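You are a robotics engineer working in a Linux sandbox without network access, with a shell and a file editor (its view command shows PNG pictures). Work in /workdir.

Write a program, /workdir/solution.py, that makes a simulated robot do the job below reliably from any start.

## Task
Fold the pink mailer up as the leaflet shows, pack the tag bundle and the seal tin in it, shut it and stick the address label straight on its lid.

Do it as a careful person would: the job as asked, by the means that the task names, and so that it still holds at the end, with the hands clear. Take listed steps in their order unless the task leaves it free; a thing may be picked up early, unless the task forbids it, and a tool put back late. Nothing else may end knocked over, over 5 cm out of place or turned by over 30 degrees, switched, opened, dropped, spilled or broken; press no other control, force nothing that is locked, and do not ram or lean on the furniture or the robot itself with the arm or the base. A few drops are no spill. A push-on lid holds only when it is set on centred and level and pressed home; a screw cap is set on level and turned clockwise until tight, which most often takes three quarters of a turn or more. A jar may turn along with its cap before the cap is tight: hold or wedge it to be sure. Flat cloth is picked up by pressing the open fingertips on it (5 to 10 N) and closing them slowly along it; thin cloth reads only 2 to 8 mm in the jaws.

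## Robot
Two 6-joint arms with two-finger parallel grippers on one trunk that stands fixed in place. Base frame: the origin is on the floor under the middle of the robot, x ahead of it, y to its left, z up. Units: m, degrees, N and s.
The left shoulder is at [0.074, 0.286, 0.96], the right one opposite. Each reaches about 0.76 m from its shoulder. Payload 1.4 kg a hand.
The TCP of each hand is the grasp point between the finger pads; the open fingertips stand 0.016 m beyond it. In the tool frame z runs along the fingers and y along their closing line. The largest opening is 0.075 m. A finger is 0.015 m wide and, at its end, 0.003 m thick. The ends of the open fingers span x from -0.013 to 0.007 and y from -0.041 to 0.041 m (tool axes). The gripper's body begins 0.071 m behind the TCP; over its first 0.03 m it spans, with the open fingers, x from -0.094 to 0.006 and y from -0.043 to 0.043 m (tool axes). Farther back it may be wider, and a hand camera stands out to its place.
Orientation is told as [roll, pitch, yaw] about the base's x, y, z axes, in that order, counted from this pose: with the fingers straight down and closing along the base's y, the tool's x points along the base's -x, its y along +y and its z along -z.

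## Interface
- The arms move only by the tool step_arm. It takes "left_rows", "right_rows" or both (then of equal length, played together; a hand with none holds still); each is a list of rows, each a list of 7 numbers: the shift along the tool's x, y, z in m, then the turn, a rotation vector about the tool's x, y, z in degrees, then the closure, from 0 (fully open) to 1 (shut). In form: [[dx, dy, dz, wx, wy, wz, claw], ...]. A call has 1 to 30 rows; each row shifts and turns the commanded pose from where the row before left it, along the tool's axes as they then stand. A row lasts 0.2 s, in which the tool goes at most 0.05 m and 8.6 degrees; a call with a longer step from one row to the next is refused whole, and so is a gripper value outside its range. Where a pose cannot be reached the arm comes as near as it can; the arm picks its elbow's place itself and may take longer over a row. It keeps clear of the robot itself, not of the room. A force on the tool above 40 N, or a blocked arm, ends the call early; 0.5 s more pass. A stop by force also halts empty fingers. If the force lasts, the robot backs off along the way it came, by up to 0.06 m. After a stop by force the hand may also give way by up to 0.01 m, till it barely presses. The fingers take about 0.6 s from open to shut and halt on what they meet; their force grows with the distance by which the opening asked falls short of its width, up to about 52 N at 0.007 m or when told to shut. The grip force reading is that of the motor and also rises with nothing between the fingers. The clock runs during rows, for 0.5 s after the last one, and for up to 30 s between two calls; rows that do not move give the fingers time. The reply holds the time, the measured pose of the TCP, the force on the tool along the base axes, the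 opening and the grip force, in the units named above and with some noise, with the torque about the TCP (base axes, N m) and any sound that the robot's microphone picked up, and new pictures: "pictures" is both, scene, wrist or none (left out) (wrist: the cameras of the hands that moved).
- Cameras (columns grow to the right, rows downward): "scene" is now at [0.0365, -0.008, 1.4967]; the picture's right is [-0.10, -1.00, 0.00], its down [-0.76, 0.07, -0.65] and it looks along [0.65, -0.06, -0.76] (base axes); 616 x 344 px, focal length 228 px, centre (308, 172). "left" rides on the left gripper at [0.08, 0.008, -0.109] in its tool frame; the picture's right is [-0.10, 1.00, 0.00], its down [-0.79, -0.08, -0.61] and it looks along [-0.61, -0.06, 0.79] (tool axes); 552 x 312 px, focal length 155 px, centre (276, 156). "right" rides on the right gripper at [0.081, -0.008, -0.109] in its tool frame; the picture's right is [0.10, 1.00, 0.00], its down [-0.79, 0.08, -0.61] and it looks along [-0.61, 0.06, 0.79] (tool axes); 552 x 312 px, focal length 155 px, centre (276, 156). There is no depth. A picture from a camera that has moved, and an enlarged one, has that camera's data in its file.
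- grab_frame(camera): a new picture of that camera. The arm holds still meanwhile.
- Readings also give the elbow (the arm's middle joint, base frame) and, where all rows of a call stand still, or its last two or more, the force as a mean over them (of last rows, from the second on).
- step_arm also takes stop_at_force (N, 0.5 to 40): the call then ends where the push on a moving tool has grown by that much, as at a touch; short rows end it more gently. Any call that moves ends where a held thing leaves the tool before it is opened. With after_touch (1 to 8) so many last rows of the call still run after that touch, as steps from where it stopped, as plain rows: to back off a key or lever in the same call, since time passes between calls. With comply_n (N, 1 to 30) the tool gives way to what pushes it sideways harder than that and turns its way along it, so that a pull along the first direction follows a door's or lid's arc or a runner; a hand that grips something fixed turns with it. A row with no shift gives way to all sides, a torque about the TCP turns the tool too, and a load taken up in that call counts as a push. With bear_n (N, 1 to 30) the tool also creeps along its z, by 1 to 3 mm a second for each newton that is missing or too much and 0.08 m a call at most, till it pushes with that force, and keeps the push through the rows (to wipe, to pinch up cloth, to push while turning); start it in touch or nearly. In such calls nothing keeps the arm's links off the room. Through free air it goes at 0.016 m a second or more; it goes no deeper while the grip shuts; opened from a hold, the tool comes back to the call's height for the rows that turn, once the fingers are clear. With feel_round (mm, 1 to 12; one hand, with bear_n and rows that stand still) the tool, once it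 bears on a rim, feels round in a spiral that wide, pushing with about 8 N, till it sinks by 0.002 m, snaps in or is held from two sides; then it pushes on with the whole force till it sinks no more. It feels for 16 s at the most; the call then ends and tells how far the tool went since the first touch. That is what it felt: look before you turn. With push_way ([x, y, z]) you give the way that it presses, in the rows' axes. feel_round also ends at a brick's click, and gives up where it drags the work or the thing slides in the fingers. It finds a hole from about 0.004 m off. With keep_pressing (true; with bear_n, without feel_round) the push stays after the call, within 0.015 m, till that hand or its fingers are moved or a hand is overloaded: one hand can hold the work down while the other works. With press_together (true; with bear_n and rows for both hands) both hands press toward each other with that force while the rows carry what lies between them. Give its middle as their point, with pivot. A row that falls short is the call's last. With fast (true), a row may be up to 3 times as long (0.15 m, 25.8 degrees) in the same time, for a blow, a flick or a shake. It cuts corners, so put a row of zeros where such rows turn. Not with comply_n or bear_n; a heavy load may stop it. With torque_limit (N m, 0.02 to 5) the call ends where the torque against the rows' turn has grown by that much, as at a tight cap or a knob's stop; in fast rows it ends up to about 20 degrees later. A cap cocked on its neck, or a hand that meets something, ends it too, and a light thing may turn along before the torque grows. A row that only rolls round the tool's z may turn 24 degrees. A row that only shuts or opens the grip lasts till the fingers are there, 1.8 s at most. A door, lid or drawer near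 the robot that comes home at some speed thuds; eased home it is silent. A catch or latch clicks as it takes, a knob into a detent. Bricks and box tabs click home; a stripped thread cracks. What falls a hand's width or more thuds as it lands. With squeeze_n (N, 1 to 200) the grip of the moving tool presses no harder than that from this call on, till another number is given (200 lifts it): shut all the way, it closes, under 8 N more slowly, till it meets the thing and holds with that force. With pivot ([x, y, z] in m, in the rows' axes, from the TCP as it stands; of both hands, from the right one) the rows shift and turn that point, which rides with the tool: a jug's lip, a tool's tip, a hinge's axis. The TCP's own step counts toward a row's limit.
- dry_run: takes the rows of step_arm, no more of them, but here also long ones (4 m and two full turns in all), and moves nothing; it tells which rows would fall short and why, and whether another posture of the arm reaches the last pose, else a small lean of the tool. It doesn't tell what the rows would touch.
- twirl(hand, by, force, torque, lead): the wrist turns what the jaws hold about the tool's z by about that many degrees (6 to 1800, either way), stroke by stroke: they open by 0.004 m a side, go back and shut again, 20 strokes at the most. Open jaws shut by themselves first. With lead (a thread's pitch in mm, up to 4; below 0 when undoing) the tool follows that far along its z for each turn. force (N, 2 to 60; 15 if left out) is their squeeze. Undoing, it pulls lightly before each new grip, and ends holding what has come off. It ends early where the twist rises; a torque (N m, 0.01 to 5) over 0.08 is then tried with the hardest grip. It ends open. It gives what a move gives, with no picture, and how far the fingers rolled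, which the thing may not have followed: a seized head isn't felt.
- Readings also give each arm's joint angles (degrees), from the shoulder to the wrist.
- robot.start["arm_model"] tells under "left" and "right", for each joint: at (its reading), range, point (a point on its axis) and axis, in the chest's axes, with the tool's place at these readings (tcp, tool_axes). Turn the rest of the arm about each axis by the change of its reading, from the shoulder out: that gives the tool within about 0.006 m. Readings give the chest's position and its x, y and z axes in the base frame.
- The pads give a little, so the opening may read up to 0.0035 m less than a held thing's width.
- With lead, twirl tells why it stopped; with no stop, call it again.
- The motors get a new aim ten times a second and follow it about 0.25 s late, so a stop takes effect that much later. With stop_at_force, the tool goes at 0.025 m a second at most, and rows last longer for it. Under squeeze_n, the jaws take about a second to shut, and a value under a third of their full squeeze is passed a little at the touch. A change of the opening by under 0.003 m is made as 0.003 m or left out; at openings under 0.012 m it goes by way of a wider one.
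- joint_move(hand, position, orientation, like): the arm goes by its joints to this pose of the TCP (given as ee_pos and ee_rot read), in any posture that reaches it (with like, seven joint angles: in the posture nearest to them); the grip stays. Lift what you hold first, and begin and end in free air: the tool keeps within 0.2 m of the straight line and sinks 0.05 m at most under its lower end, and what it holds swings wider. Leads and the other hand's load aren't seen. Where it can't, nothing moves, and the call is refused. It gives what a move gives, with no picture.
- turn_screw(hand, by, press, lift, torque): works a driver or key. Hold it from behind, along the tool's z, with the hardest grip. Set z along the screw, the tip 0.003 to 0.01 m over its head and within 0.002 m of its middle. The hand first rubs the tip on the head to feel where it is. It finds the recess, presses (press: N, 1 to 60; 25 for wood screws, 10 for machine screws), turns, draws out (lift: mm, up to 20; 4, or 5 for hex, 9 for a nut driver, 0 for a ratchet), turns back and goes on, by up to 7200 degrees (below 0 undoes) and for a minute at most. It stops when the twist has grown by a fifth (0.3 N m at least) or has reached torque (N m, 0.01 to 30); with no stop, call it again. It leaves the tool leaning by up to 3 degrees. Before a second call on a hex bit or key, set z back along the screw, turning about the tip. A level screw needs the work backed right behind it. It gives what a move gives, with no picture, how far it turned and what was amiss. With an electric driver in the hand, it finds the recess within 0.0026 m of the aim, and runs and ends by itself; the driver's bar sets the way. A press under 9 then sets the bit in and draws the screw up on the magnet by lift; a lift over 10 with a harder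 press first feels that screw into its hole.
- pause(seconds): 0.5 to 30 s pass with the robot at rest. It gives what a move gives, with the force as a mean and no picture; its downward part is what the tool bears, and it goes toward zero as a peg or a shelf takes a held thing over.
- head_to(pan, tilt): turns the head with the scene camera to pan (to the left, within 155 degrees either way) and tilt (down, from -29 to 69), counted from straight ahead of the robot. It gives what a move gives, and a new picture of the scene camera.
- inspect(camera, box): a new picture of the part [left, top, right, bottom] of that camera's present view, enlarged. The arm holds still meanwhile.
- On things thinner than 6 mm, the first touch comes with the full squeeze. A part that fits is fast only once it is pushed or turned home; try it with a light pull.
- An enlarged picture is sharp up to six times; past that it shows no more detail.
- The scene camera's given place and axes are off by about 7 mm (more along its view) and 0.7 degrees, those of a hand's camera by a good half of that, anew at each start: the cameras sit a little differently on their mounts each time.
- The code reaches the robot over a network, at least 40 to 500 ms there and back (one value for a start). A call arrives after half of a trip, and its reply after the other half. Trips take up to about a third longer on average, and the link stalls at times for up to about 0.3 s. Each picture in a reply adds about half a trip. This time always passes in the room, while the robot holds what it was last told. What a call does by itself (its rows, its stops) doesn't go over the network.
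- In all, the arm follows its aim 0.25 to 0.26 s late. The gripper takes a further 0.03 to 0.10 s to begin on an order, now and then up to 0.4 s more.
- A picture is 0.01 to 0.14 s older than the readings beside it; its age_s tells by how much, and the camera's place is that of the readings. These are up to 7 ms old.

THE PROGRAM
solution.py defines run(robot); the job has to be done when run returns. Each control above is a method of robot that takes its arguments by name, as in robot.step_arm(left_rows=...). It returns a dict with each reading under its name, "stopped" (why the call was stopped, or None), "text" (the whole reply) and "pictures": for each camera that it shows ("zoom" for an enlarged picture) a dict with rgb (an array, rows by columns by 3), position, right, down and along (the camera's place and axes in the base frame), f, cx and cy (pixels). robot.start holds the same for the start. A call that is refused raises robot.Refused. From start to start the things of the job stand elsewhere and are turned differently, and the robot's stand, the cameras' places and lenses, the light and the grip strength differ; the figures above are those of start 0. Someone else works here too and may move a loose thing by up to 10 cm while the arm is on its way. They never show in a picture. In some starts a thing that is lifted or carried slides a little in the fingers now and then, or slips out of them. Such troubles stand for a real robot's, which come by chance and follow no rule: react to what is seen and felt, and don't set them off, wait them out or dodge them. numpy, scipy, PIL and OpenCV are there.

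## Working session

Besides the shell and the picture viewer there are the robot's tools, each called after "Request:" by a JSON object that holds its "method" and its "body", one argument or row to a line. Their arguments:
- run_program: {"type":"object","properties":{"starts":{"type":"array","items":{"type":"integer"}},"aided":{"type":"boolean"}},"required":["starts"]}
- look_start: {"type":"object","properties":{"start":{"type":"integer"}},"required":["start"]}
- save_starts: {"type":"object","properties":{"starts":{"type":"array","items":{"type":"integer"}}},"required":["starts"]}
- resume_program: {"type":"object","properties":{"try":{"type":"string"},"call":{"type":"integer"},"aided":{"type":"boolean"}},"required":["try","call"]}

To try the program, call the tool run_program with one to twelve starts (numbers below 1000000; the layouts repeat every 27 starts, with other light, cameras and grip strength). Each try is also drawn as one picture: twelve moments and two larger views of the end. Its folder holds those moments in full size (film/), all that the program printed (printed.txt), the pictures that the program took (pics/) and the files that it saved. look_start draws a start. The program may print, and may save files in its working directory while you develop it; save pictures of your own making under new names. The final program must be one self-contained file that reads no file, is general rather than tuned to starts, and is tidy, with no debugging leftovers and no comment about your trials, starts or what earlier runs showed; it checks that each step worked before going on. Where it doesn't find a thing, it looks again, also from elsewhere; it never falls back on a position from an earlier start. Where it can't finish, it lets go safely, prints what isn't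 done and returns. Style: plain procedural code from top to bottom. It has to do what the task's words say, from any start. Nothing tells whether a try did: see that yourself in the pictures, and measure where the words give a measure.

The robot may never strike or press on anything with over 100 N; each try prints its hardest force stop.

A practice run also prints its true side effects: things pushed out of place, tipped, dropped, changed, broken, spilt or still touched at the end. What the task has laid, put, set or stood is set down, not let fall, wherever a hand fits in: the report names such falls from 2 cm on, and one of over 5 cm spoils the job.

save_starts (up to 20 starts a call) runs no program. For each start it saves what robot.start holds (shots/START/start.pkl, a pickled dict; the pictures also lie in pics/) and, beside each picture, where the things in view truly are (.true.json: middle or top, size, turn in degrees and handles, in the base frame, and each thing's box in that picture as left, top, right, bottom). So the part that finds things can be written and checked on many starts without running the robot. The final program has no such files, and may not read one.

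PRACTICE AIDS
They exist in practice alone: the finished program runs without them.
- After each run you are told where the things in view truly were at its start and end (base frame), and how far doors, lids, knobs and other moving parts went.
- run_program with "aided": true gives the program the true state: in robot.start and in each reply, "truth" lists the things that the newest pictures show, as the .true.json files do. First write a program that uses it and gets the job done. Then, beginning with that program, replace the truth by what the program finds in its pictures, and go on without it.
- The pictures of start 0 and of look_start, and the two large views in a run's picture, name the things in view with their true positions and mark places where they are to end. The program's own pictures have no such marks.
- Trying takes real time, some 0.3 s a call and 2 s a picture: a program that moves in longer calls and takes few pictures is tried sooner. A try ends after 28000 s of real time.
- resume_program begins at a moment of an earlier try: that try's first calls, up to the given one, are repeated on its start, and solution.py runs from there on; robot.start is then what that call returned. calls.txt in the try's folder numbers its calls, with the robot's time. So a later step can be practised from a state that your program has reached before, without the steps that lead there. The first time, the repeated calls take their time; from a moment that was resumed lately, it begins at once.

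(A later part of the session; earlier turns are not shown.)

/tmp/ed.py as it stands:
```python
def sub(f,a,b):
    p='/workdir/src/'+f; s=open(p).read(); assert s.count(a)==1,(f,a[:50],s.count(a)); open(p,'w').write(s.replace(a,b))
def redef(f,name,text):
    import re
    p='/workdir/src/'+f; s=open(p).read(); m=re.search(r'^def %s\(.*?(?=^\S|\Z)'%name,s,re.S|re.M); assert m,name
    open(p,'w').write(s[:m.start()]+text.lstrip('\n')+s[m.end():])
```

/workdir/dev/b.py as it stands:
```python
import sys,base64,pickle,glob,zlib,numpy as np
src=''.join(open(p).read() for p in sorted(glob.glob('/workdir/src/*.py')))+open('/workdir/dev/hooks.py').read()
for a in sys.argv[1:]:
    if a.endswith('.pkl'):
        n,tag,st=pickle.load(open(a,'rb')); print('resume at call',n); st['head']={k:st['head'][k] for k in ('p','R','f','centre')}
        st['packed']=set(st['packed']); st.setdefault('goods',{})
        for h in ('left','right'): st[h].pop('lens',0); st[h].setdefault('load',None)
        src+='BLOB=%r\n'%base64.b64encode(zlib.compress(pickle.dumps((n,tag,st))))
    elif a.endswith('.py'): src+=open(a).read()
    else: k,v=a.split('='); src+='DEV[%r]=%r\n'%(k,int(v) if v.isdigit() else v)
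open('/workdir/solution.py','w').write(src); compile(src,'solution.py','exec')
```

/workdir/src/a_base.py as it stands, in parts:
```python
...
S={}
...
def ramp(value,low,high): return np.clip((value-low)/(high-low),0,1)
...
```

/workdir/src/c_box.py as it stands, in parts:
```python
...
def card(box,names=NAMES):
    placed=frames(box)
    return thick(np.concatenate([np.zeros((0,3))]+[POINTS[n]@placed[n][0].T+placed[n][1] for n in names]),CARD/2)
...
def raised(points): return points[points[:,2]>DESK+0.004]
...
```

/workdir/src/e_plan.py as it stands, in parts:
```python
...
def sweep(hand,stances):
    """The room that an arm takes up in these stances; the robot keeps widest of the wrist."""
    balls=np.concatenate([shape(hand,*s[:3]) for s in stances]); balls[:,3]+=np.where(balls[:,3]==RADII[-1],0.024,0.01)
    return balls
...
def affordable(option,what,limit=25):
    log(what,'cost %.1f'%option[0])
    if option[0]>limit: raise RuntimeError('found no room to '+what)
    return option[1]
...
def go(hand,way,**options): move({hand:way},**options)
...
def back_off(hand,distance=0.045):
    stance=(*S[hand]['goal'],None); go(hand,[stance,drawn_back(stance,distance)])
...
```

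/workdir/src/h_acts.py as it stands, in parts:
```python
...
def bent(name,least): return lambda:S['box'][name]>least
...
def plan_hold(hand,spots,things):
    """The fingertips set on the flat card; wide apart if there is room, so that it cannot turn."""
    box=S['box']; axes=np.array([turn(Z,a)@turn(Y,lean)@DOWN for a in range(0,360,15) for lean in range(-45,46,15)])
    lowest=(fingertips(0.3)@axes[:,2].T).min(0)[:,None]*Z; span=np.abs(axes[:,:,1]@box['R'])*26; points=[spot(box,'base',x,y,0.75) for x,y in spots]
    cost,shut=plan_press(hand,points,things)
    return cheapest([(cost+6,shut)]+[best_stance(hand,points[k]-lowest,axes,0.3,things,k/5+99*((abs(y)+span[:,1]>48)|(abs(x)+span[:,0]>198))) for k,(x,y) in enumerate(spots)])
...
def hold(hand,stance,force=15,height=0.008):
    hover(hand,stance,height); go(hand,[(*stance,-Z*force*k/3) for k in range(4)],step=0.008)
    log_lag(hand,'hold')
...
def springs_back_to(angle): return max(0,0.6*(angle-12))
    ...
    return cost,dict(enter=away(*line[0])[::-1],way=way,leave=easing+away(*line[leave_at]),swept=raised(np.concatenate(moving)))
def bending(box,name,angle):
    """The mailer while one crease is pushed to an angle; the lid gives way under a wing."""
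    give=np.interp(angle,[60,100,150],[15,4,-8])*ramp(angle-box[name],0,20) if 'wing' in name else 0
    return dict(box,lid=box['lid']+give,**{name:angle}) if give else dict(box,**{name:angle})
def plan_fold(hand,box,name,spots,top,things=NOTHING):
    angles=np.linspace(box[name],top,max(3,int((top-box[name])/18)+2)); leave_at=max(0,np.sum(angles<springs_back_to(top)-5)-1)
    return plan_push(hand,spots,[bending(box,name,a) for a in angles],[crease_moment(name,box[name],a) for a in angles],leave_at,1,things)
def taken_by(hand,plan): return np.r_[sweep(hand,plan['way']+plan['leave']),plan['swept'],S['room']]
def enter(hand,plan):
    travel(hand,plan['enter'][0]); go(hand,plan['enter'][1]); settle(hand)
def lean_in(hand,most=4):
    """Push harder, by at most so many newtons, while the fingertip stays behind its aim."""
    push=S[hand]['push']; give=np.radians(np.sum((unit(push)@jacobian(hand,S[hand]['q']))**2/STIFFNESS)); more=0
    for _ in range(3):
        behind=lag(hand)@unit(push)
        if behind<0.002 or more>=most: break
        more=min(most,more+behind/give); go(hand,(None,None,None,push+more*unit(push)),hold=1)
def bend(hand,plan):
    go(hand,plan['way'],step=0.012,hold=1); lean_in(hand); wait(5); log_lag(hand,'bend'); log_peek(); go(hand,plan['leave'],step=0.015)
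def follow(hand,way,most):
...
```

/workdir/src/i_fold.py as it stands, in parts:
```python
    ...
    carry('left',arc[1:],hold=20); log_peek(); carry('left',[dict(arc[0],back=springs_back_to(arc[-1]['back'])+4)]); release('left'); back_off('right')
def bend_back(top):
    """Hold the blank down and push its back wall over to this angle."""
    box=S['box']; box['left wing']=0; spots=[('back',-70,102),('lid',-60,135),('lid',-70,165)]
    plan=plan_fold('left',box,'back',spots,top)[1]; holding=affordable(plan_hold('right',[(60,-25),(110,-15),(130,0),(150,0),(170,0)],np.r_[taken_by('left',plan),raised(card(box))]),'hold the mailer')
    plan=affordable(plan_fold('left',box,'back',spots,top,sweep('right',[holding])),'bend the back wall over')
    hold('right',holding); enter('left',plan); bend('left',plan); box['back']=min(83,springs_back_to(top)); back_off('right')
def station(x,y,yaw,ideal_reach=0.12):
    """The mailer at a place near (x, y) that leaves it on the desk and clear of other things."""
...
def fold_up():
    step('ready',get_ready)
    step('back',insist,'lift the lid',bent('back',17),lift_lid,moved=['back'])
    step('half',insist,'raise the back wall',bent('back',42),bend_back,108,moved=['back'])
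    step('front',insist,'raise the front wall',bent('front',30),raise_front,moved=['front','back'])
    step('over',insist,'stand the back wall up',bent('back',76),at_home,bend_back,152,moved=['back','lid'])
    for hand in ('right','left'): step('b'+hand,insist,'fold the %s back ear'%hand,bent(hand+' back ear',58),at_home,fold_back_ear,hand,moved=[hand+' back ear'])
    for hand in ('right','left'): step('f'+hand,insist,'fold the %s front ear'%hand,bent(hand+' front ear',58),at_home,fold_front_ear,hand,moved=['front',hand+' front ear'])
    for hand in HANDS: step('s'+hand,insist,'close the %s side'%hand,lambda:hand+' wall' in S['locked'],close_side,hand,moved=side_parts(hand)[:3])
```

```bash
cd /workdir; cat > /tmp/e.py <<'E'
exec(open('/workdir/dev/ed.py').read())
redef('h_acts.py','bending','''def bending(box,name,angle):
    """The mailer while one crease is pushed to an angle; the lid gives way when it passes the push on."""
    give=np.interp(angle,[60,100,150],[15,4,-8]) if 'wing' in name else 7*(name=='back')
    return dict(box,lid=box['lid']+give*ramp(angle-box[name],0,20),**{name:angle}) if give else dict(box,**{name:angle})
''')
sub('h_acts.py',"def bend(hand,plan):\n    go(hand,plan['way'],step=0.012,hold=1); lean_in(hand);","def bend(hand,plan,most=4):\n    go(hand,plan['way'],step=0.012,hold=1); lean_in(hand,most);")
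redef('i_fold.py','bend_back','''def bend_back(top):
    """Hold the blank down and push its back wall over to this angle, by the far end of the lid."""
    box=S['box']; box.update({'left wing':0,'back':box['back']+min(0,box['lid'])*0.7,'lid':max(0,box['lid'])}); spots=[('tuck',-58,235),('lid',-68,212)]
    plan=plan_fold('left',box,'back',spots,top)[1]; holding=affordable(plan_hold('right',[(60,-25),(110,-15),(130,0),(150,0),(170,0)],np.r_[taken_by('left',plan),raised(card(box))]),'hold the mailer')
    plan=affordable(plan_fold('left',box,'back',spots,top,sweep('right',[holding])),'bend the back wall over')
    hold('right',holding); enter('left',plan); bend('left',plan,1.5); box['back']=springs_back_to(top); back_off('right')
''')
sub('i_fold.py',"bent('back',76),at_home,bend_back,152","bent('back',84),at_home,bend_back,156")
E
python3 /tmp/e.py; cat src/j_pack.py src/k_shut.py src/l_label.py src/m_run.py
```

```text
#= Packing
# Each of the goods: its width and length, the height of what is seen of it, and its x in the mailer.
GOODS={'tag bundle':(0.042,0.076,0.009,-33),'seal tin':(0.05,0.05,0.017,31)}
def is_inside(point): return (np.abs((point-S['box']['p'])@S['box']['R'])[:2]<[0.075,0.05]).all()
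def ground(point):
    """The height of the board, the mailer's base or the desk at a place."""
    x,y,_=(point-S['label']['p'])@S['label']['R']
    return BOARD_TOP if abs(x)<0.088 and abs(y+0.045)<0.165 else DESK+CARD*is_inside(point)
def sight(name,cam,centre,half):
    """Find one of the goods in a picture, from which the label is blacked out."""
    rgb=np.array(cam['rgb']); corners=placed(S['label'],block((-33,33),(-45,45),[0])); looks='packed '+name if is_inside(centre) and 'tag' in name else name
    if ((corners-cam['p'])@cam['R'][:,2]).min()>0.03: cv2.fillConvexPoly(rgb,cv2.convexHull(project(cam,corners).astype('i4')),0)
    for reach in (half,0.02):
        thing=locate(looks,dict(cam,rgb=rgb),np.r_[centre[:2],ground(centre)+GOODS[name][2]],reach); centre=thing['p']
    log_sight(name,cam,thing)
    return dict(thing,p=np.r_[centre[:2],ground(centre)])
def note_label(cam,half):
    label=locate('label',cam,S['label']['p'],half); log_sight('address label',cam,label)
    if label['score']>1: place_feeder(label)
    return label['score']>1
def overlook(wanted):
    """Look down on the board from the right hand, until the wanted thing has been seen."""
    note_label(snapshot(S['label']['p'],0.16),0.11); board=placed(S['label'],np.array([0,-0.06,-0.05]))
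    for stance in viewpoints('right',board,3,14):
        travel('right',stance,0.04); cam=seen_by('right'); seen={'label':note_label(cam,0.03)}
        for name in GOODS:
            if name in S['packed']: continue
            thing=sight(name,cam,board,0.2); seen[name]=thing['score']>0.6
            if seen[name]: S['goods'][name]=thing
        if seen['label'] and seen[wanted]: return True
def seek(name):
    if overlook(name): return
    park(); thing=S['goods'][name]=sight(name,snapshot(),np.array([0.48,-0.1,DESK]),0.3)
    if thing['score']<0.6: raise RuntimeError('cannot find the '+name)
def goods_balls(name,thing):
    outline=np.pad(LOOKS[name][1][0][2],((0,0),(0,1)))
    return thinned(thick(placed(thing,np.linspace(outline,np.roll(outline,1,0),7).reshape(-1,3))+0.012*Z,0.003))
def besides(name): return np.concatenate([goods_balls(*good) for good in S['goods'].items() if good[0]!=name]+[raised(card(S['box'])),S['room']])
def graspings(hand,name,thing,claw,shift):
    """Stances that take a thing by its width, this far along its length, and what they cost."""
    oblong=LOOKS[name][0]>1; yaws=[a+b for a in (0,180) for b in range(-16,17,8)] if oblong else range(0,360,15)
    choices=np.array([(yaw,slope,lean) for yaw in yaws for slope in (-10,-5,0,5,10) for lean in np.arange(-52.5,53,7.5)])
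    axes=thing['R']@Rotation.from_euler('ZXY',choices,degrees=True).as_matrix()@DOWN; along=thing['R'][:,0]*np.sign(np.cos(np.radians(choices[:,:1])))
    tips=thing['p']+shift*along+0.003*axes[:,:,2]*[1,1,0]+(0.0015-(fingertips(claw)@axes[:,2].T).min(0))[:,None]*Z
    cost=(choices[:,1]/6)**2+(choices[:,2]/60)**2+oblong*(wrapped(choices[:,0],180)/15)**2+shortfall(-axes[:,2]@unit([-0.5,0,0.87]),0.7)
    fine=reachable(hand,tips,axes)>1; tips,axes,cost=tips[fine],axes[fine],cost[fine]; things=thinned(besides(name)); things=things[np.linalg.norm(things[:,:3]-thing['p'],axis=1)<0.35]
    if fine.any(): cost+=np.max([trouble(hand,tips+up*Z,axes,claw,things,0.013) for up in (0,0.03,0.08)],0)
    return tips,axes,cost
def plan_packing(name,places):
    """For the thing at each of these places: the hand and stances that pack it, nearly level."""
    width,length,_,x=GOODS[name]; box=S['box']; options=[[] for _ in places]; claw=closure(width+0.016); goal=dict(p=spot(box,'base',x,-2,0.75),R=box['R']@turn(Z,90))
    for hand,shift in [(hand,shift) for hand in HANDS for shift in ((-0.016,0,0.016) if length>width else (0,))]:
        ends=graspings(hand,name,goal,closure(width+0.007),shift)
        for thing,found in zip(places,options):
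            picks=graspings(hand,name,thing,claw,shift); slant=cdist(picks[1][:,2],ends[1][:,2]); cost=2*picks[2][:,None]+ends[2]+(slant*length/0.01)**2+abs(shift)*60
            if not cost.size: continue
            i,j=np.unravel_index(cost.argmin(),cost.shape); placing=ends[0][j]+slant[i,j]*(length/2+abs(shift))*Z,ends[1][j]
            found.append((cost[i,j],(hand,(picks[0][i],picks[1][i],claw),grip_at(box,'base',placing))))
    return [cheapest(found) for found in options]
def plan_slide(name):
    """The hand and stances that drag the thing by its top to where it is easier to take."""
    thing=S['goods'][name]; things=thinned(besides(name)); low=things[things[:,2]<BOARD_TOP+0.03]; places=[]; options=[]; label=S['label']; x,y,_=(thing['p']-label['p'])@label['R']
    for across,along in [(side*across,along) for side in (-1,1) for across,along in ((0.06,0),(0.06,-0.03),(0.135,0),(0.135,0.05),(0.135,0.1))]:
        end=placed(label,np.array([across,y+along,0])); end[2]=ground(end); corner=placed(label,np.array([across,min(y,y+along),0]))*[1,1,0]+thing['p']*Z
        path=np.r_[np.linspace(thing['p'],corner,4),np.linspace(corner,end,3)[1:]]; swept=np.concatenate([goods_balls(name,dict(thing,p=p)) for p in path[1:]])
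        if cdist(swept[:,:3],low[:,:3]).min()>0.018 and inside_edge(end)>0.07: places.append(dict(thing,p=end,path=path))
    axes=STANCES[STANCES[:,2,2]<-0.55]; lowest=(CORNERS@axes[:,2].T).min(0)[:,None]*Z
    for place,(later,_) in zip(places,plan_packing(name,places)):
        for hand in HANDS:
            tips=place['path'][:,None]+0.017*Z-lowest; fine=(reachable(hand,tips,axes)>1).all(0)
            if not fine.any(): continue
            cost=np.max([trouble(hand,row[fine],axes[fine],1,things,0.016) for row in (*tips,tips[0]+0.04*Z)],0)+1+axes[fine,2,2]; k=cost.argmin()
            options.append((2*cost[k]+later+30*np.linalg.norm(place['p']-thing['p']),(hand,[(tip,axes[fine][k],1) for tip in tips[:,fine][:,k]])))
    return cheapest(options)
def hover_over(hand,name,stance):
    """Bring the hand over a thing; how far that lies from where it was taken to be, if near."""
    park(OTHER[hand]); travel(hand,lifted_by(stance,0.055)); settle(hand,2); cam=seen_by(hand)
    before=S['goods'][name]; thing=sight(name,cam,before['p'],0.12); off=thing['p']-before['p']
    if thing['score']<0.5: raise RuntimeError('lost sight of the '+name)
    S['goods'][name]=thing
    if np.linalg.norm(off)<0.015 and abs(wrapped(heading(thing['R'])-heading(before['R']),180))<10: return off
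def slide(name,hand,way):
    park(OTHER[hand]); hold(hand,way[0],4,0.012); follow(hand,[(*stance,-4*Z) for stance in way[1:]+way[-1:]*3],4); log_lag(hand,'slide'); log_peek()
    go(hand,[lifted_by(way[-1],height) for height in (0.005,0.06)])
def check_load(hand,name):
    log('load',name,opening(hand))
    if opening(hand)<0.004: S[hand]['load']=None
    if not -0.012<opening(hand)-GOODS[name][0]<0.008: raise RuntimeError('the %s is not in the jaws'%name)
def pack(name):
    seek(name)
    for _ in range(5):
        plan=plan_packing(name,[S['goods'][name]])[0]; other=plan_slide(name) if plan[0]>13 else (np.inf,None); log('direct %.1f slide %.1f'%(plan[0],other[0]))
        if other[0]+3<plan[0]: slide(name,*affordable(other,'slide the '+name,60)); seek(name); continue
        hand,(tip,R,claw),placing=affordable(plan,'pack the '+name,40); off=hover_over(hand,name,(tip,R,claw))
        if off is not None: break
    else: raise RuntimeError('the %s could not be lined up'%name)
    picking=(tip+R[:,1]*(off@R[:,1])*[1,1,0],R,claw); ajar=closure(GOODS[name][0]+0.007)
    go(hand,lifted_by(picking,0.025)); settle(hand); go(hand,picking,step=0.008,hold=1); log_lag(hand,'pick')
    S[hand]['load']=picking; go(hand,(None,None,1),hold=8,squeeze_n=25); check_load(hand,name); log_peek()
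    go(hand,lifted_by(picking,0.08,1),step=0.015); check_load(hand,name); look()
    placing=gripping(S['box'],placing); travel(hand,lifted_by(placing,0.09),0.05); go(hand,lifted_by(placing,0.07)); settle(hand,2); check_load(hand,name)
    go(hand,[placing,(*placing,-2*Z)],step=0.01,hold=1); log_lag(hand,'place'); go(hand,(None,None,ajar),hold=3); S[hand]['load']=None
    go(hand,lifted_by(placing,0.08,ajar),step=0.015,squeeze_n=200)
def is_packed(name):
    box=S['box']; thing=sight(name,snapshot(box['p'],0.12),box['p'],0.06)
    if thing['score']>0.55 and is_inside(thing['p']): S['goods'][name]=thing; S['packed'].add(name)
    return name in S['packed']
def pack_up():
    for name in GOODS: step(name[:3],insist,'pack the '+name,lambda:is_packed(name),at_home,pack,name)
#= Shutting the lid
def fold_wing(hand):
    box=S['box']; s=-SIDE[hand]; name=hand+' wing'; other=OTHER[hand]; spots=[(name,s*114,158),(name,s*111,152)]; top=143+8*(box[name]>60)
    things=np.r_[taken_by(hand,plan_fold(hand,box,name,spots,top)[1]),raised(card(box,branch('lid')))]
    grip=affordable(cheapest([plan_grip(other,[-s*20,-s*35],[box],things,(0,15,25,35)),plan_side_grip(other,[box],things)]),'hold the mailer')
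    plan=affordable(plan_fold(hand,box,name,spots,top,sweep(other,[gripping(box,grip)])),'fold the '+name)
    grip_wall(other,grip); carry(other,[box],14); enter(hand,plan); bend(hand,plan); S['box'][name]=92; park(hand); release(other)
def across(box,lean):
    """Tool axes that close across the lid's creases, leaning toward the front by this angle."""
    return box['R']@turn(X,lean)@turn(Z,180)@DOWN
def on_edge(box,lid,tuck,depth,lean,side):
    """The flank of a finger against the tuck flap's free edge, depth mm from the fingertip."""
    R=across(box,lean)
    return spot(dict(box,lid=lid,tuck=tuck),'tuck',0,277.3)+R@[2,side*(3+0.3*depth),depth]/1000,R,1
def on_tuck(box,lid,tuck,lean,force):
    """The fingertips pushing on the tuck flap's outer face."""
    state=dict(box,lid=lid,tuck=tuck); R=across(box,lean); normal=frames(state)['tuck'][0][:,2]
    return spot(state,'tuck',0,258)-normal*((normal@R@CORNERS.T).max()+CARD/2),R,1,force*normal
def lowering(box):
    """The left hand's way that takes the lid down from where it stands."""
    way=[on_edge(box,lid,box['tuck'],depth,45,-1) for lid,depth in ((0,15),(10,25),(20,32),(40,40),(55,35)) if lid>box['lid']-10]
    return way+[on_tuck(box,65,box['tuck'],35,0),on_tuck(box,78,0,30,1),on_tuck(box,92,0,30,1)]
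def crease_lid():
    """Push the lid down, hold it there, and bend the tuck flap over the front wall."""
    box=S['box']; way=lowering(box); hover('left',way[0],0.02); go('left',way,step=0.008,hold=2); log_lag('left','lid'); log_peek()
    if lag('left')[2]<-0.02: go('left',[stance[:3] for stance in way[::-1]]); raise RuntimeError('the lid met something')
    box.update(lid=92,tuck=0); hold('right',(spot(box,'base',0,15,60),across(box,-25),1),12)
    go('left',[on_tuck(box,92,tuck,30,4) for tuck in (5,25,45,65,88)],step=0.008,hold=2); lean_in('left'); wait(5); log_peek()
    go('left',[on_tuck(box,92,tuck,30,0) for tuck in (65,45,25)]); back_off('left',0.09); back_off('right',0.08); box.update(lid=55,tuck=31)
def stop_behind():
    """Set the right hand down behind the back wall, so that the mailer cannot slide or tip."""
    box=S['box']; R=across(box,-17); near,far=(spot(box,'base',0,y,1) for y in (55,70))
    hover('right',(far,R,1)); go('right',[(far,R,1),(near,R,1)]+[(near,R,1,-force*Z) for force in (3,6,10)],step=0.005)
def curling(box):
    stations=((60,50,-20),(58,75,-10),(52,105,10),(45,135,28)); first=on_edge(box,box['lid'],box['tuck'],15,np.interp(box['tuck'],[31,75],[-25,-10]),1)
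    return [first]+[(*on_edge(box,lid,tuck,15,lean,1),box['R']@[0,3,-0.6]) for lid,tuck,lean in stations if tuck>box['tuck']+10]
def curl_tuck():
    """Push the tuck flap's edge toward the lid's hinge, until its crease is well set."""
    box=S['box']; way=curling(box); tip,R,_=way[0]; ahead=box['R'][:,1]
    travel('left',(tip-0.018*ahead+0.01*Z,R,1)); go('left',(tip-0.006*ahead,R,1)); settle('left'); stop_behind()
    go('left',way[1:],step=0.008,hold=2); log_lag('left','curl'); log_peek(); wait(5)
    go('left',[on_edge(box,55,tuck,15,15,1) for tuck in (100,65,50)]); back_off('left'); back_off('right',0.08); box.update(lid=55,tuck=70)
def tuck_point(lid,tuck,along): return 56*direction(0)+[0,58.5]+109.6*direction(lid+90)+along*direction(lid+tuck+90)+direction(lid+tuck)
def astride(box,lid,lower,push,before=32):
    """Open jaws with one fingertip on the lid, so far before its end, and the other at this (y, z) in mm."""
    upper=[56,58.5]+(109.6-before)*direction(lid+90)+direction(lid); span=upper-lower
    return spot(box,'base',0,*(upper+lower)/2),across(box,np.degrees(np.arctan2(span[1],span[0]))),closure(np.linalg.norm(span)/1000),box['R']@[0,*push]
def tucking(box):
    """The jaws close on the lid's end to keep the tuck flap bent, take it down and press it home."""
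    stations=((box['lid']-3,box['tuck'],36,18,(0,0)),(48,95,40,24,(1.5,0)),(47,121,40,35,(2.5,0)),(54,121,40,36,(2.5,-0.5)),(62,118,37,36,(2,-1)),(70,107,28,32,(1.5,-1)))
    way=[astride(box,lid,tuck_point(lid,tuck,along),push,before) for lid,tuck,along,before,push in stations]
    return way+[astride(box,lid,np.array([-70,z]),(0,-force)) for lid,z,force in ((74,63,1),(82,48,2),(90,38,4),(90,38,10))]
def tuck_in():
    box=S['box']; way=tucking(box); travel('left',drawn_back(way[0],0.04)); go('left',way[0]); settle('left'); stop_behind()
    for stance in way[1:]: go('left',stance,step=0.006,hold=1); log_lag('left','tuck'); log_peek()
    back_off('left',0.07); back_off('right',0.08); S['maybe']=[dict(box)]; box.update(lid=90,tuck=89)
def shut_lid():
    if S['box']['tuck']<58: curl_tuck(); park(); look('lid','tuck')
    tuck_in()
def shut_up():
    for hand in HANDS: step('w'+hand,insist,'fold the %s wing'%hand,bent(hand+' wing',84),at_home,fold_wing,hand,moved=[hand+' wing','lid'])
    step('turn',bring_to,station(0.39,0.13,176),0.02,8)
    step('lid',insist,'crease the lid',bent('tuck',18),crease_lid,moved=['lid','tuck'])
    step('curl',insist,'tuck the lid in',bent('lid',83),shut_lid,moved=['lid','tuck'])
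#= The label
# Pinches of the label's free end: the side they come from, their lean in the label's plane, their roll.
PINCHES=np.array([(side,lean,roll) for side in (-90,-65,-40,-20,0,20,40,65,90) for lean in range(-30,31,10) for roll in (1,-1) if abs(side)==90 or not lean])
def pinch_poses(label,tilt):
    """Fingertips and tool axes of all pinches, with the fingers this far from straight down."""
    side,lean,roll=PINCHES.T; places=np.c_[np.interp(side,[-90,-40,40,90],[-19,-13,13,19]),np.interp(abs(side),[0,40,90],[-32,-33,-36])-abs(lean)/7,0*side]/1000
    axes=Rotation.from_euler('ZXY',np.c_[side,0*side+tilt,lean],degrees=True).as_matrix()@DOWN
    return placed(label,places),label['R']@axes*np.c_[roll,roll,abs(roll)][:,None]
def pinch_costs(hand,tips,axes,claw,things):
    ends=(tips,tips-0.04*axes[:,:,2],tips+0.08*Z)
    return np.max([trouble(hand,end,axes,claw,things,0.006)+shortfall(gap(hand,end,axes,claw,things,False),0.02) for end in ends],0)
def takings(hand):
    """For each pinch, what it costs to take the label off the feeder, and the stance."""
    things=np.r_[S['fixed'],S['feeder'],thick(placed(S['label'],block(range(-48,49,6),[-24],[-4])),0.001)]; options=[]
    for tilt in (75,65,55,45):
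        tips,axes=pinch_poses(S['label'],tilt); costs=pinch_costs(hand,tips,axes,0.55,things)+((75-tilt)/15)**2+abs(PINCHES[:,1])/15+abs(PINCHES[:,0])/90
        options.append([(cost,(tip,R,0.55)) for cost,tip,R in zip(costs,tips,axes)])
    return [cheapest(column) for column in zip(*options)]
def label_place(box,yaw=0): return dict(p=spot(box,'base',20,0,58),R=box['R']@turn(Z,yaw))
def layings(hand,box):
    """For each pinch, what it costs to lay the label on the lid, the stance, and the label's place."""
    finger=FINGER[:12]; things=thinned(S['room']); options=[]
    for yaw,tilt in [(yaw,tilt) for yaw in (0,180) for tilt in (72,64,56,48)]:
        place=label_place(box,yaw); tips,axes=pinch_poses(place,tilt); height=0.001-(np.r_[finger,finger*[1,-1,1]]@axes[:,2].T).min(0); tips=tips+height[:,None]*Z
        costs=pinch_costs(hand,tips,axes,1,things)+((72-tilt)/12)**2+(height/0.005)**2
        options.append([(cost,((tip,R,1),place)) for cost,tip,R in zip(costs,tips,axes)])
    return [cheapest(column) for column in zip(*options)]
def plan_label(box,taken):
    return cheapest([(a[0]+b[0],(hand,k,a[1])) for hand in HANDS for k,(a,b) in enumerate(zip(taken[hand],layings(hand,box)))])
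def present_lid(taken):
    """Push the shut mailer round, if the hand that can take the label cannot lay it where it stands."""
    box=S['box']; now=plan_label(box,taken)[0]; options=[]
    for x,swing in [(x,swing) for x in (0.39,0.44) for swing in range(-60,61,20)] if now>6 else ():
        state=station(x,0.11,heading(box['R'])+swing); options.append((plan_label(state,taken)[0]+abs(swing)/25+15*np.linalg.norm(state['p']-box['p']),state))
    cost,state=cheapest(options); log('label here %.1f there %.1f'%(now,cost),state and (state['p'],heading(state['R'])))
    if cost+2<now:
        goal=planar(state['p']),planar(state['R'][:,0]),(0.02,0.02,0.12)
        insist('turn the lid toward the label',lambda:off_goal(goal)[0]<1.2 or plan_label(S['box'],taken)[0]<cost,nudge,goal,tries=8)
def take_label(hand,stance):
    """Pinch the label's free end and peel it off the feeder."""
    before=S['label']; front=drawn_back(stance,0.04); travel(hand,lifted_by(front,0.06)); settle(hand)
    seen=locate('label',seen_by(hand),before['p'],0.04); log_sight('address label',seen_by(hand),seen)
    if seen['score']<0.7 or np.linalg.norm(seen['p']-before['p'])>0.02: raise RuntimeError('the label was not where it had been seen')
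    go(hand,[front,drawn_back(stance,0.025)]); settle(hand,2); go(hand,stance,step=0.005); log_lag(hand,'pinch'); go(hand,(None,None,1),hold=4); log('opening',opening(hand))
    log_picture(snapshot(before['p'],0.09),'pinch')
    if opening(hand)>0.0015: raise RuntimeError('the jaws caught the feeder')
    S[hand]['load']=stance; go(hand,[lifted_by(stance,height,1) for height in (0.03,0.1)],step=0.006)
def laying(stance,place):
    """The way down on which the label's drooping far end, once it touches, stays where it belongs."""
    tip,R,_=stance; far=(placed(place,0.04*Y)-tip)*[1,1,0]; length=np.linalg.norm(far); droop=length*min(0.8,abs(R[2,2])+0.1)
    return [(tip+height*Z+far*(1-np.sqrt(1-(min(height,droop)/length)**2)),R,1) for height in (0.09,droop+0.015,*np.linspace(droop,0,5))]
def lay_label(hand,pinch):
    """Lay the label on the lid; the other hand pins it down while the fingers draw off its glue."""
    other=OTHER[hand]; look(); stance,place=affordable(layings(hand,S['box'])[pinch],'lay the label',40); way=laying(stance,place); tip,R,_=stance
    points=placed(place,block([0],(10,20,0),[0])); pinning=affordable(plan_press(other,points,np.r_[sweep(hand,[stance,drawn_back(stance,0.04)]),S['room']]),'pin the label down',40)
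    travel(hand,way[0],0.08); go(hand,way[1]); settle(hand,2)
    if locate('label',snapshot(S['label']['p'],0.13),S['label']['p'],0.02)['score']>1: S[hand]['load']=None; raise RuntimeError('the label stayed on the feeder')
    log_label('held'); go(hand,way[2:],step=0.005,hold=1); log_lag(hand,'lay'); log_label('laid'); S[hand]['load']=None
    hold(other,pinning,10,0.015); go(hand,(tip+0.002*Z,R,0.88),hold=3)
    go(hand,[(tip-back*R[:,2]+up*Z,R,0.88) for back,up in ((0.024,0.008),(0.035,0.06))],step=0.005); park(hand); go(other,[pinning,lifted_by(pinning,0.04)])
def stick_label():
    if not overlook('label'): raise RuntimeError('the label was not on the feeder')
    park(); taken={hand:takings(hand) for hand in HANDS}; present_lid(taken)
    hand,pinch,stance=affordable(plan_label(S['box'],taken),'take the label',40); log('pinch',hand,PINCHES[pinch],stance[1][:,2]); take_label(hand,stance); lay_label(hand,pinch)
def label_on_lid():
    place=label_place(S['box']); cam=snapshot(place['p'],0.12); label=locate('stuck label',cam,place['p'],0.04); log_sight('address label',cam,label)
    return label if label['score']>0.6 else None
def press_label():
    """Press the label on all over, from its middle outward."""
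    label=label_on_lid(); points=sorted(placed(label,block((-20,0,20),(-33,-11,11,33),[0])),key=lambda point:np.linalg.norm(point-label['p']))
    hand,(tip,R,_)=affordable(cheapest([(cost,(hand,stance)) for hand in HANDS for cost,stance in [plan_press(hand,[label['p']],S['room'],(0,18))]]),'press the label on')
    stances=[(point+tip-label['p'],R,1) for point in points]; hover(hand,stances[0],0.015)
    go(hand,[stage for stance in stances for stage in (lifted_by(stance,0.012),stance,(*stance,-8*Z),(*stance,-8*Z),(*stance,-8*Z),stance,lifted_by(stance,0.012))],step=0.012); back_off(hand); park()
def label_up():
    step('label',insist,'stick the label on',label_on_lid,stick_label); step('press',press_label); look('lid'); label=label_on_lid()
    if not label or S['box']['lid']<83: raise RuntimeError('the mailer did not stay shut and labelled')
    askew=abs(wrapped(heading(label['R'])-heading(S['box']['R']),180)); log('askew',askew); log_label('end')
    if askew>6: print('The label is %.0f degrees askew.'%askew)
#= The job
def run(robot):
    stages=[('fold the mailer up',fold_up),('pack it',pack_up),('shut it',shut_up),('stick the label on',label_up)]; begin(robot)
    while stages:
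        try: stages[0][1](); stages.pop(0)
        except Exception as snag:
            print('Giving up: %s. Not done: %s.'%(snag,', '.join(what for what,_ in stages))); let_go(); return
    print('The mailer is folded, packed, shut and labelled.')
```

```bash
cd /workdir; python3 dev/b.py once=0
```

```text
(no output)
```

Request:
{"method": "run_program", "body": {
  "starts": [1,2,3,4,5,6,7,8,10,11],
  "aided": true
}}

```text
start 1: the program ran to its end; ended at 969 s after 486 calls; force stops 0; side effects: swap box on the floor; picture: runs/089_start1/film.png
truly, at the start (base frame, m): pink mailer middle [0.473, 0.279, 0.751], turned -24.0 degrees; tag bundle middle [0.532, -0.26, 0.768], turned 33.0 degrees; pink mailer inside top [0.475, 0.283, 0.752], turned -24.0 degrees; seal tin middle [0.574, -0.325, 0.767], turned 33.0 degrees; address label middle [0.483, -0.184, 0.834], turned 33.0 degrees; pink mailer left front ear middle [0.341, 0.246, 0.751], turned to -0.0 degrees (shut 90.0, open 0.0); pink mailer front wall middle [0.439, 0.202, 0.751], turned to 0.0 degrees (shut 90.0, open 0.0); pink mailer left outer wall middle [0.368, 0.326, 0.751], turned to -0.0 degrees (shut 90.0, open 0.0); pink mailer left wall top middle [0.34, 0.338, 0.751], turned to -0.0 degrees (shut 90.0, open 0.0); pink mailer left inner wall middle [0.311, 0.351, 0.751], turned to -0.0 degrees (shut 90.0, open 0.0); pink mailer right front ear middle [0.539, 0.159, 0.751], turned to -0.0 degrees (shut 90.0, open 0.0); pink mailer left back ear middle [0.408, 0.399, 0.751], turned to 0.0 degrees (shut 90.0, open 0.0); label feeder middle [0.461, -0.15, 0.796], turned 33.0 degrees; pink mailer right outer wall middle [0.579, 0.233, 0.751], turned to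 -0.0 degrees (shut 90.0, open 0.0); pink mailer back wall middle [0.508, 0.357, 0.751], turned to -0.0 degrees (shut 90.0, open 0.0); pink mailer right wall top middle [0.607, 0.22, 0.751], turned to 0.0 degrees (shut 90.0, open 0.0)
truly, at the end (base frame, m): pink mailer middle [0.001, -0.445, 0.004], turned 129.0 degrees; tag bundle middle [0.532, -0.26, 0.768], turned 33.0 degrees; seal tin middle [0.579, -0.323, 0.767], turned 37.0 degrees; address label middle [0.487, -0.19, 0.834], turned 26.0 degrees; swap goods board middle [0.508, -0.222, 0.754], turned 33.0 degrees; label feeder middle [0.469, -0.153, 0.796], turned 26.0 degrees
truly, parts that move: pink mailer left front ear turns from 90 (shut) to 0 (open) degrees: -0 at the start, -0 to 133.6 on the way, 77.3 at the end; pink mailer front wall turns from 90 (shut) to 0 (open) degrees: 0 at the start, -37.6 to 91.6 on the way, -37.5 at the end; pink mailer left outer wall turns from 90 (shut) to 0 (open) degrees: -0 at the start, -0.1 to 13.9 on the way, 3.6 at the end; pink mailer left wall top turns from 90 (shut) to 0 (open) degrees: -0 at the start, -0.1 to 103.3 on the way, 41.2 at the end; pink mailer left inner wall turns from 90 (shut) to 0 (open) degrees: -0 at the start, -0.1 to 12.3 on the way, -0.1 at the end; pink mailer right front ear turns from 90 (shut) to 0 (open) degrees: -0 at the start, -0 to 143.6 on the way, 83 at the end; pink mailer left back ear turns from 90 (shut) to 0 (open) degrees: 0 at the start, -1.3 to 147.3 on the way, 85.5 at the end; pink mailer right outer wall turns from 90 (shut) to 0 (open) degrees: -0 at the start, -0.1 to 52.9 on the way, 52.9 at the end
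While trying to close the left side, the side slipped off the finger.
While trying to close the left side, the jaws missed the front.

start 2: the program ran to its end; ended at 1006 s after 448 calls; force stops 0; side effects: none; picture: runs/089_start2/film.png
truly, at the start (base frame, m): pink mailer middle [0.4, 0.095, 0.751], turned -115.0 degrees; tag bundle middle [0.546, -0.283, 0.768], turned 75.0 degrees; pink mailer inside top [0.404, 0.093, 0.752], turned -115.0 degrees; seal tin middle [0.621, -0.303, 0.767], turned 75.0 degrees; address label middle [0.459, -0.259, 0.834], turned 75.0 degrees; pink mailer right front ear middle [0.279, 0.033, 0.751], turned to -0.0 degrees (shut 90.0, open 0.0); pink mailer front wall middle [0.324, 0.131, 0.751], turned to 0.0 degrees (shut 90.0, open 0.0); pink mailer right outer wall middle [0.351, -0.009, 0.751], turned to -0.0 degrees (shut 90.0, open 0.0); pink mailer right wall top middle [0.337, -0.037, 0.751], turned to -0.0 degrees (shut 90.0, open 0.0); pink mailer right inner wall middle [0.324, -0.065, 0.751], turned to 0.0 degrees (shut 90.0, open 0.0); pink mailer right back ear middle [0.429, -0.038, 0.751], turned to 0.0 degrees (shut 90.0, open 0.0); pink mailer left front ear middle [0.372, 0.228, 0.751], turned to -0.0 degrees (shut 90.0, open 0.0); pink mailer back wall middle [0.477, 0.058, 0.751], turned to -0.0 degrees (shut 90.0, open 0.0); pink mailer left outer wall middle [0.45, 0.199, 0.751], turned to -0.0 degrees (shut 90.0, open 0.0); pink mailer left wall top middle [0.463, 0.227, 0.751], turned to 0.0 degrees (shut 90.0, open 0.0); pink mailer right lid wing middle [0.512, -0.068, 0.751], turned to 0.0 degrees (shut 90.0, open 0.0)
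truly, at the end (base frame, m): pink mailer middle [0.416, 0.151, 0.751], turned -88.0 degrees; tag bundle middle [0.546, -0.283, 0.768], turned 75.0 degrees; pink mailer inside top [0.42, 0.151, 0.752], turned -88.0 degrees; seal tin middle [0.621, -0.303, 0.767], turned 75.0 degrees; address label middle [0.459, -0.259, 0.834], turned 75.0 degrees; pink mailer left wall top middle [0.411, 0.277, 0.796], turned to 30.9 degrees (shut 90.0, open 0.0); pink mailer left inner wall middle [0.412, 0.252, 0.811], turned to 74.6 degrees (shut 90.0, open 0.0); pink mailer left lid wing middle [0.475, 0.252, 0.865], turned to 10.6 degrees (shut 90.0, open 0.0); pink mailer left front ear middle [0.359, 0.236, 0.788], turned to 81.4 degrees (shut 90.0, open 0.0); label feeder middle [0.42, -0.248, 0.796], turned 75.0 degrees; pink mailer left outer wall middle [0.412, 0.257, 0.772], turned to 47.0 degrees (shut 90.0, open 0.0); pink mailer left back ear middle [0.449, 0.237, 0.782], turned to 85.9 degrees (shut 90.0, open 0.0); pink mailer tuck flap middle [0.483, 0.153, 0.944], turned to 0.0 degrees (shut 90.0, open 0.0); swap goods board middle [0.503, -0.271, 0.754], turned 75.0 degrees; pink mailer lid middle [0.482, 0.153, 0.863], turned to 9.2 degrees (shut 90.0, open 0.0); pink mailer front wall middle [0.342, 0.149, 0.774], turned to 52.6 degrees (shut 90.0, open 0.0)
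truly, parts that move: pink mailer right front ear turns from 90 (shut) to 0 (open) degrees: -0 at the start, -0 to 132.5 on the way, 76.9 at the end; pink mailer front wall turns from 90 (shut) to 0 (open) degrees: 0 at the start, -7.6 to 91.1 on the way, 52.6 at the end; pink mailer right outer wall turns from 90 (shut) to 0 (open) degrees: -0 at the start, -0.1 to 1 on the way, 0.2 at the end; pink mailer right wall top turns from 90 (shut) to 0 (open) degrees: -0 at the start, -0.2 to 0.5 on the way, -0 at the end; pink mailer right inner wall turns from 90 (shut) to 0 (open) degrees: 0 at the start, 0 to 0.4 on the way, 0 at the end; pink mailer right back ear turns from 90 (shut) to 0 (open) degrees: 0 at the start, -6.4 to 139 on the way, 80.5 at the end; pink mailer left front ear turns from 90 (shut) to 0 (open) degrees: -0 at the start, -0 to 139.1 on the way, 81.4 at the end; pink mailer back wall turns from 90 (shut) to 0 (open) degrees: -0 at the start, -1.1 to 107.9 on the way, 80.2 at the end

start 3: the program ran to its end; ended at 856 s after 322 calls; force stops 0; side effects: swap box front is still touched; picture: runs/089_start3/film.png
truly, at the start (base frame, m): pink mailer middle [0.44, 0.185, 0.751], turned -89.0 degrees; tag bundle middle [0.405, -0.216, 0.768], turned -165.0 degrees; pink mailer inside top [0.444, 0.185, 0.752], turned -89.0 degrees; seal tin middle [0.386, -0.141, 0.767], turned -165.0 degrees; address label middle [0.428, -0.303, 0.834], turned -165.0 degrees; pink mailer right front ear middle [0.359, 0.076, 0.751], turned to -0.0 degrees (shut 90.0, open 0.0); pink mailer front wall middle [0.356, 0.184, 0.751], turned to 0.0 degrees (shut 90.0, open 0.0); pink mailer right outer wall middle [0.442, 0.07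, 0.751], turned to -0.0 degrees (shut 90.0, open 0.0); pink mailer right wall top middle [0.443, 0.039, 0.751], turned to 0.0 degrees (shut 90.0, open 0.0); swap goods board middle [0.417, -0.259, 0.754], turned -165.0 degrees; pink mailer left front ear middle [0.355, 0.292, 0.751], turned to -0.0 degrees (shut 90.0, open 0.0); pink mailer right inner wall middle [0.443, 0.008, 0.751], turned to 0.0 degrees (shut 90.0, open 0.0); pink mailer left outer wall middle [0.438, 0.3, 0.751], turned to -0.0 degrees (shut 90.0, open 0.0); label feeder middle [0.439, -0.342, 0.796], turned -165.0 degrees; pink mailer right back ear middle [0.526, 0.079, 0.751], turned to 0.0 degrees (shut 90.0, open 0.0); pink mailer back wall middle [0.525, 0.187, 0.751], turned to -0.0 degrees (shut 90.0, open 0.0)
truly, at the end (base frame, m): pink mailer middle [0.37, -0.485, 0.994], turned 157.0 degrees; tag bundle middle [0.405, -0.216, 0.768], turned -165.0 degrees; pink mailer inside top [0.371, -0.485, 0.99], turned 157.0 degrees; seal tin middle [0.385, -0.141, 0.767], turned -165.0 degrees; address label middle [0.428, -0.304, 0.834], turned -165.0 degrees; pink mailer right front ear middle [0.238, -0.473, 1.022], turned to 36.5 degrees (shut 90.0, open 0.0); pink mailer front wall middle [0.331, -0.497, 1.064], turned to -36.5 degrees (shut 90.0, open 0.0); pink mailer right outer wall middle [0.292, -0.427, 0.967], turned to -66.9 degrees (shut 90.0, open 0.0); pink mailer right wall top middle [0.284, -0.398, 0.974], turned to 57.1 degrees (shut 90.0, open 0.0); pink mailer right inner wall middle [0.26, -0.383, 0.964], turned to 0.6 degrees (shut 90.0, open 0.0); pink mailer left front ear middle [0.395, -0.551, 1.101], turned to 79.1 degrees (shut 90.0, open 0.0); pink mailer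 back wall middle [0.414, -0.444, 0.94], turned to -36.3 degrees (shut 90.0, open 0.0); pink mailer right back ear middle [0.345, -0.426, 0.885], turned to 83.1 degrees (shut 90.0, open 0.0); pink mailer left outer wall middle [0.465, -0.53, 1.039], turned to 7.5 degrees (shut 90.0, open 0.0); pink mailer left wall top middle [0.489, -0.546, 1.048], turned to 52.7 degrees (shut 90.0, open 0.0); pink mailer right lid wing middle [0.377, -0.338, 0.877], turned to -37.6 degrees (shut 90.0, open 0.0)
truly, parts that move: pink mailer right front ear turns from 90 (shut) to 0 (open) degrees: -0 at the start, -0 to 137.6 on the way, 36.5 at the end; pink mailer front wall turns from 90 (shut) to 0 (open) degrees: 0 at the start, -37.7 to 89.8 on the way, -36.5 at the end; pink mailer right outer wall turns from 90 (shut) to 0 (open) degrees: -0 at the start, -66.9 to 6.8 on the way, -66.9 at the end; pink mailer right wall top turns from 90 (shut) to 0 (open) degrees: 0 at the start, -0.4 to 57.1 on the way, 57.1 at the end; pink mailer left front ear turns from 90 (shut) to 0 (open) degrees: -0 at the start, -0.1 to 135.4 on the way, 79.1 at the end; pink mailer right inner wall turns from 90 (shut) to 0 (open) degrees: 0 at the start, -0.1 to 1.4 on the way, 0.6 at the end; pink mailer left outer wall turns from 90 (shut) to 0 (open) degrees: -0 at the start, -0.1 to 22.5 on the way, 7.5 at the end; pink mailer right back ear turns from 90 (shut) to 0 (open) degrees: 0 at the start, -6.4 to 142.5 on the way, 83.1 at the end
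While trying to close the left side, the side slipped off the finger.
While trying to close the left side, found no room to hold the mailer.
While trying to close the left side, found no room to hold the mailer.
While trying to close the left side, found no room to hold the mailer.

start 4: the program ran to its end; ended at 976 s after 405 calls; force stops 1, the hardest at 44 N; side effects: none; picture: runs/089_start4/film.png
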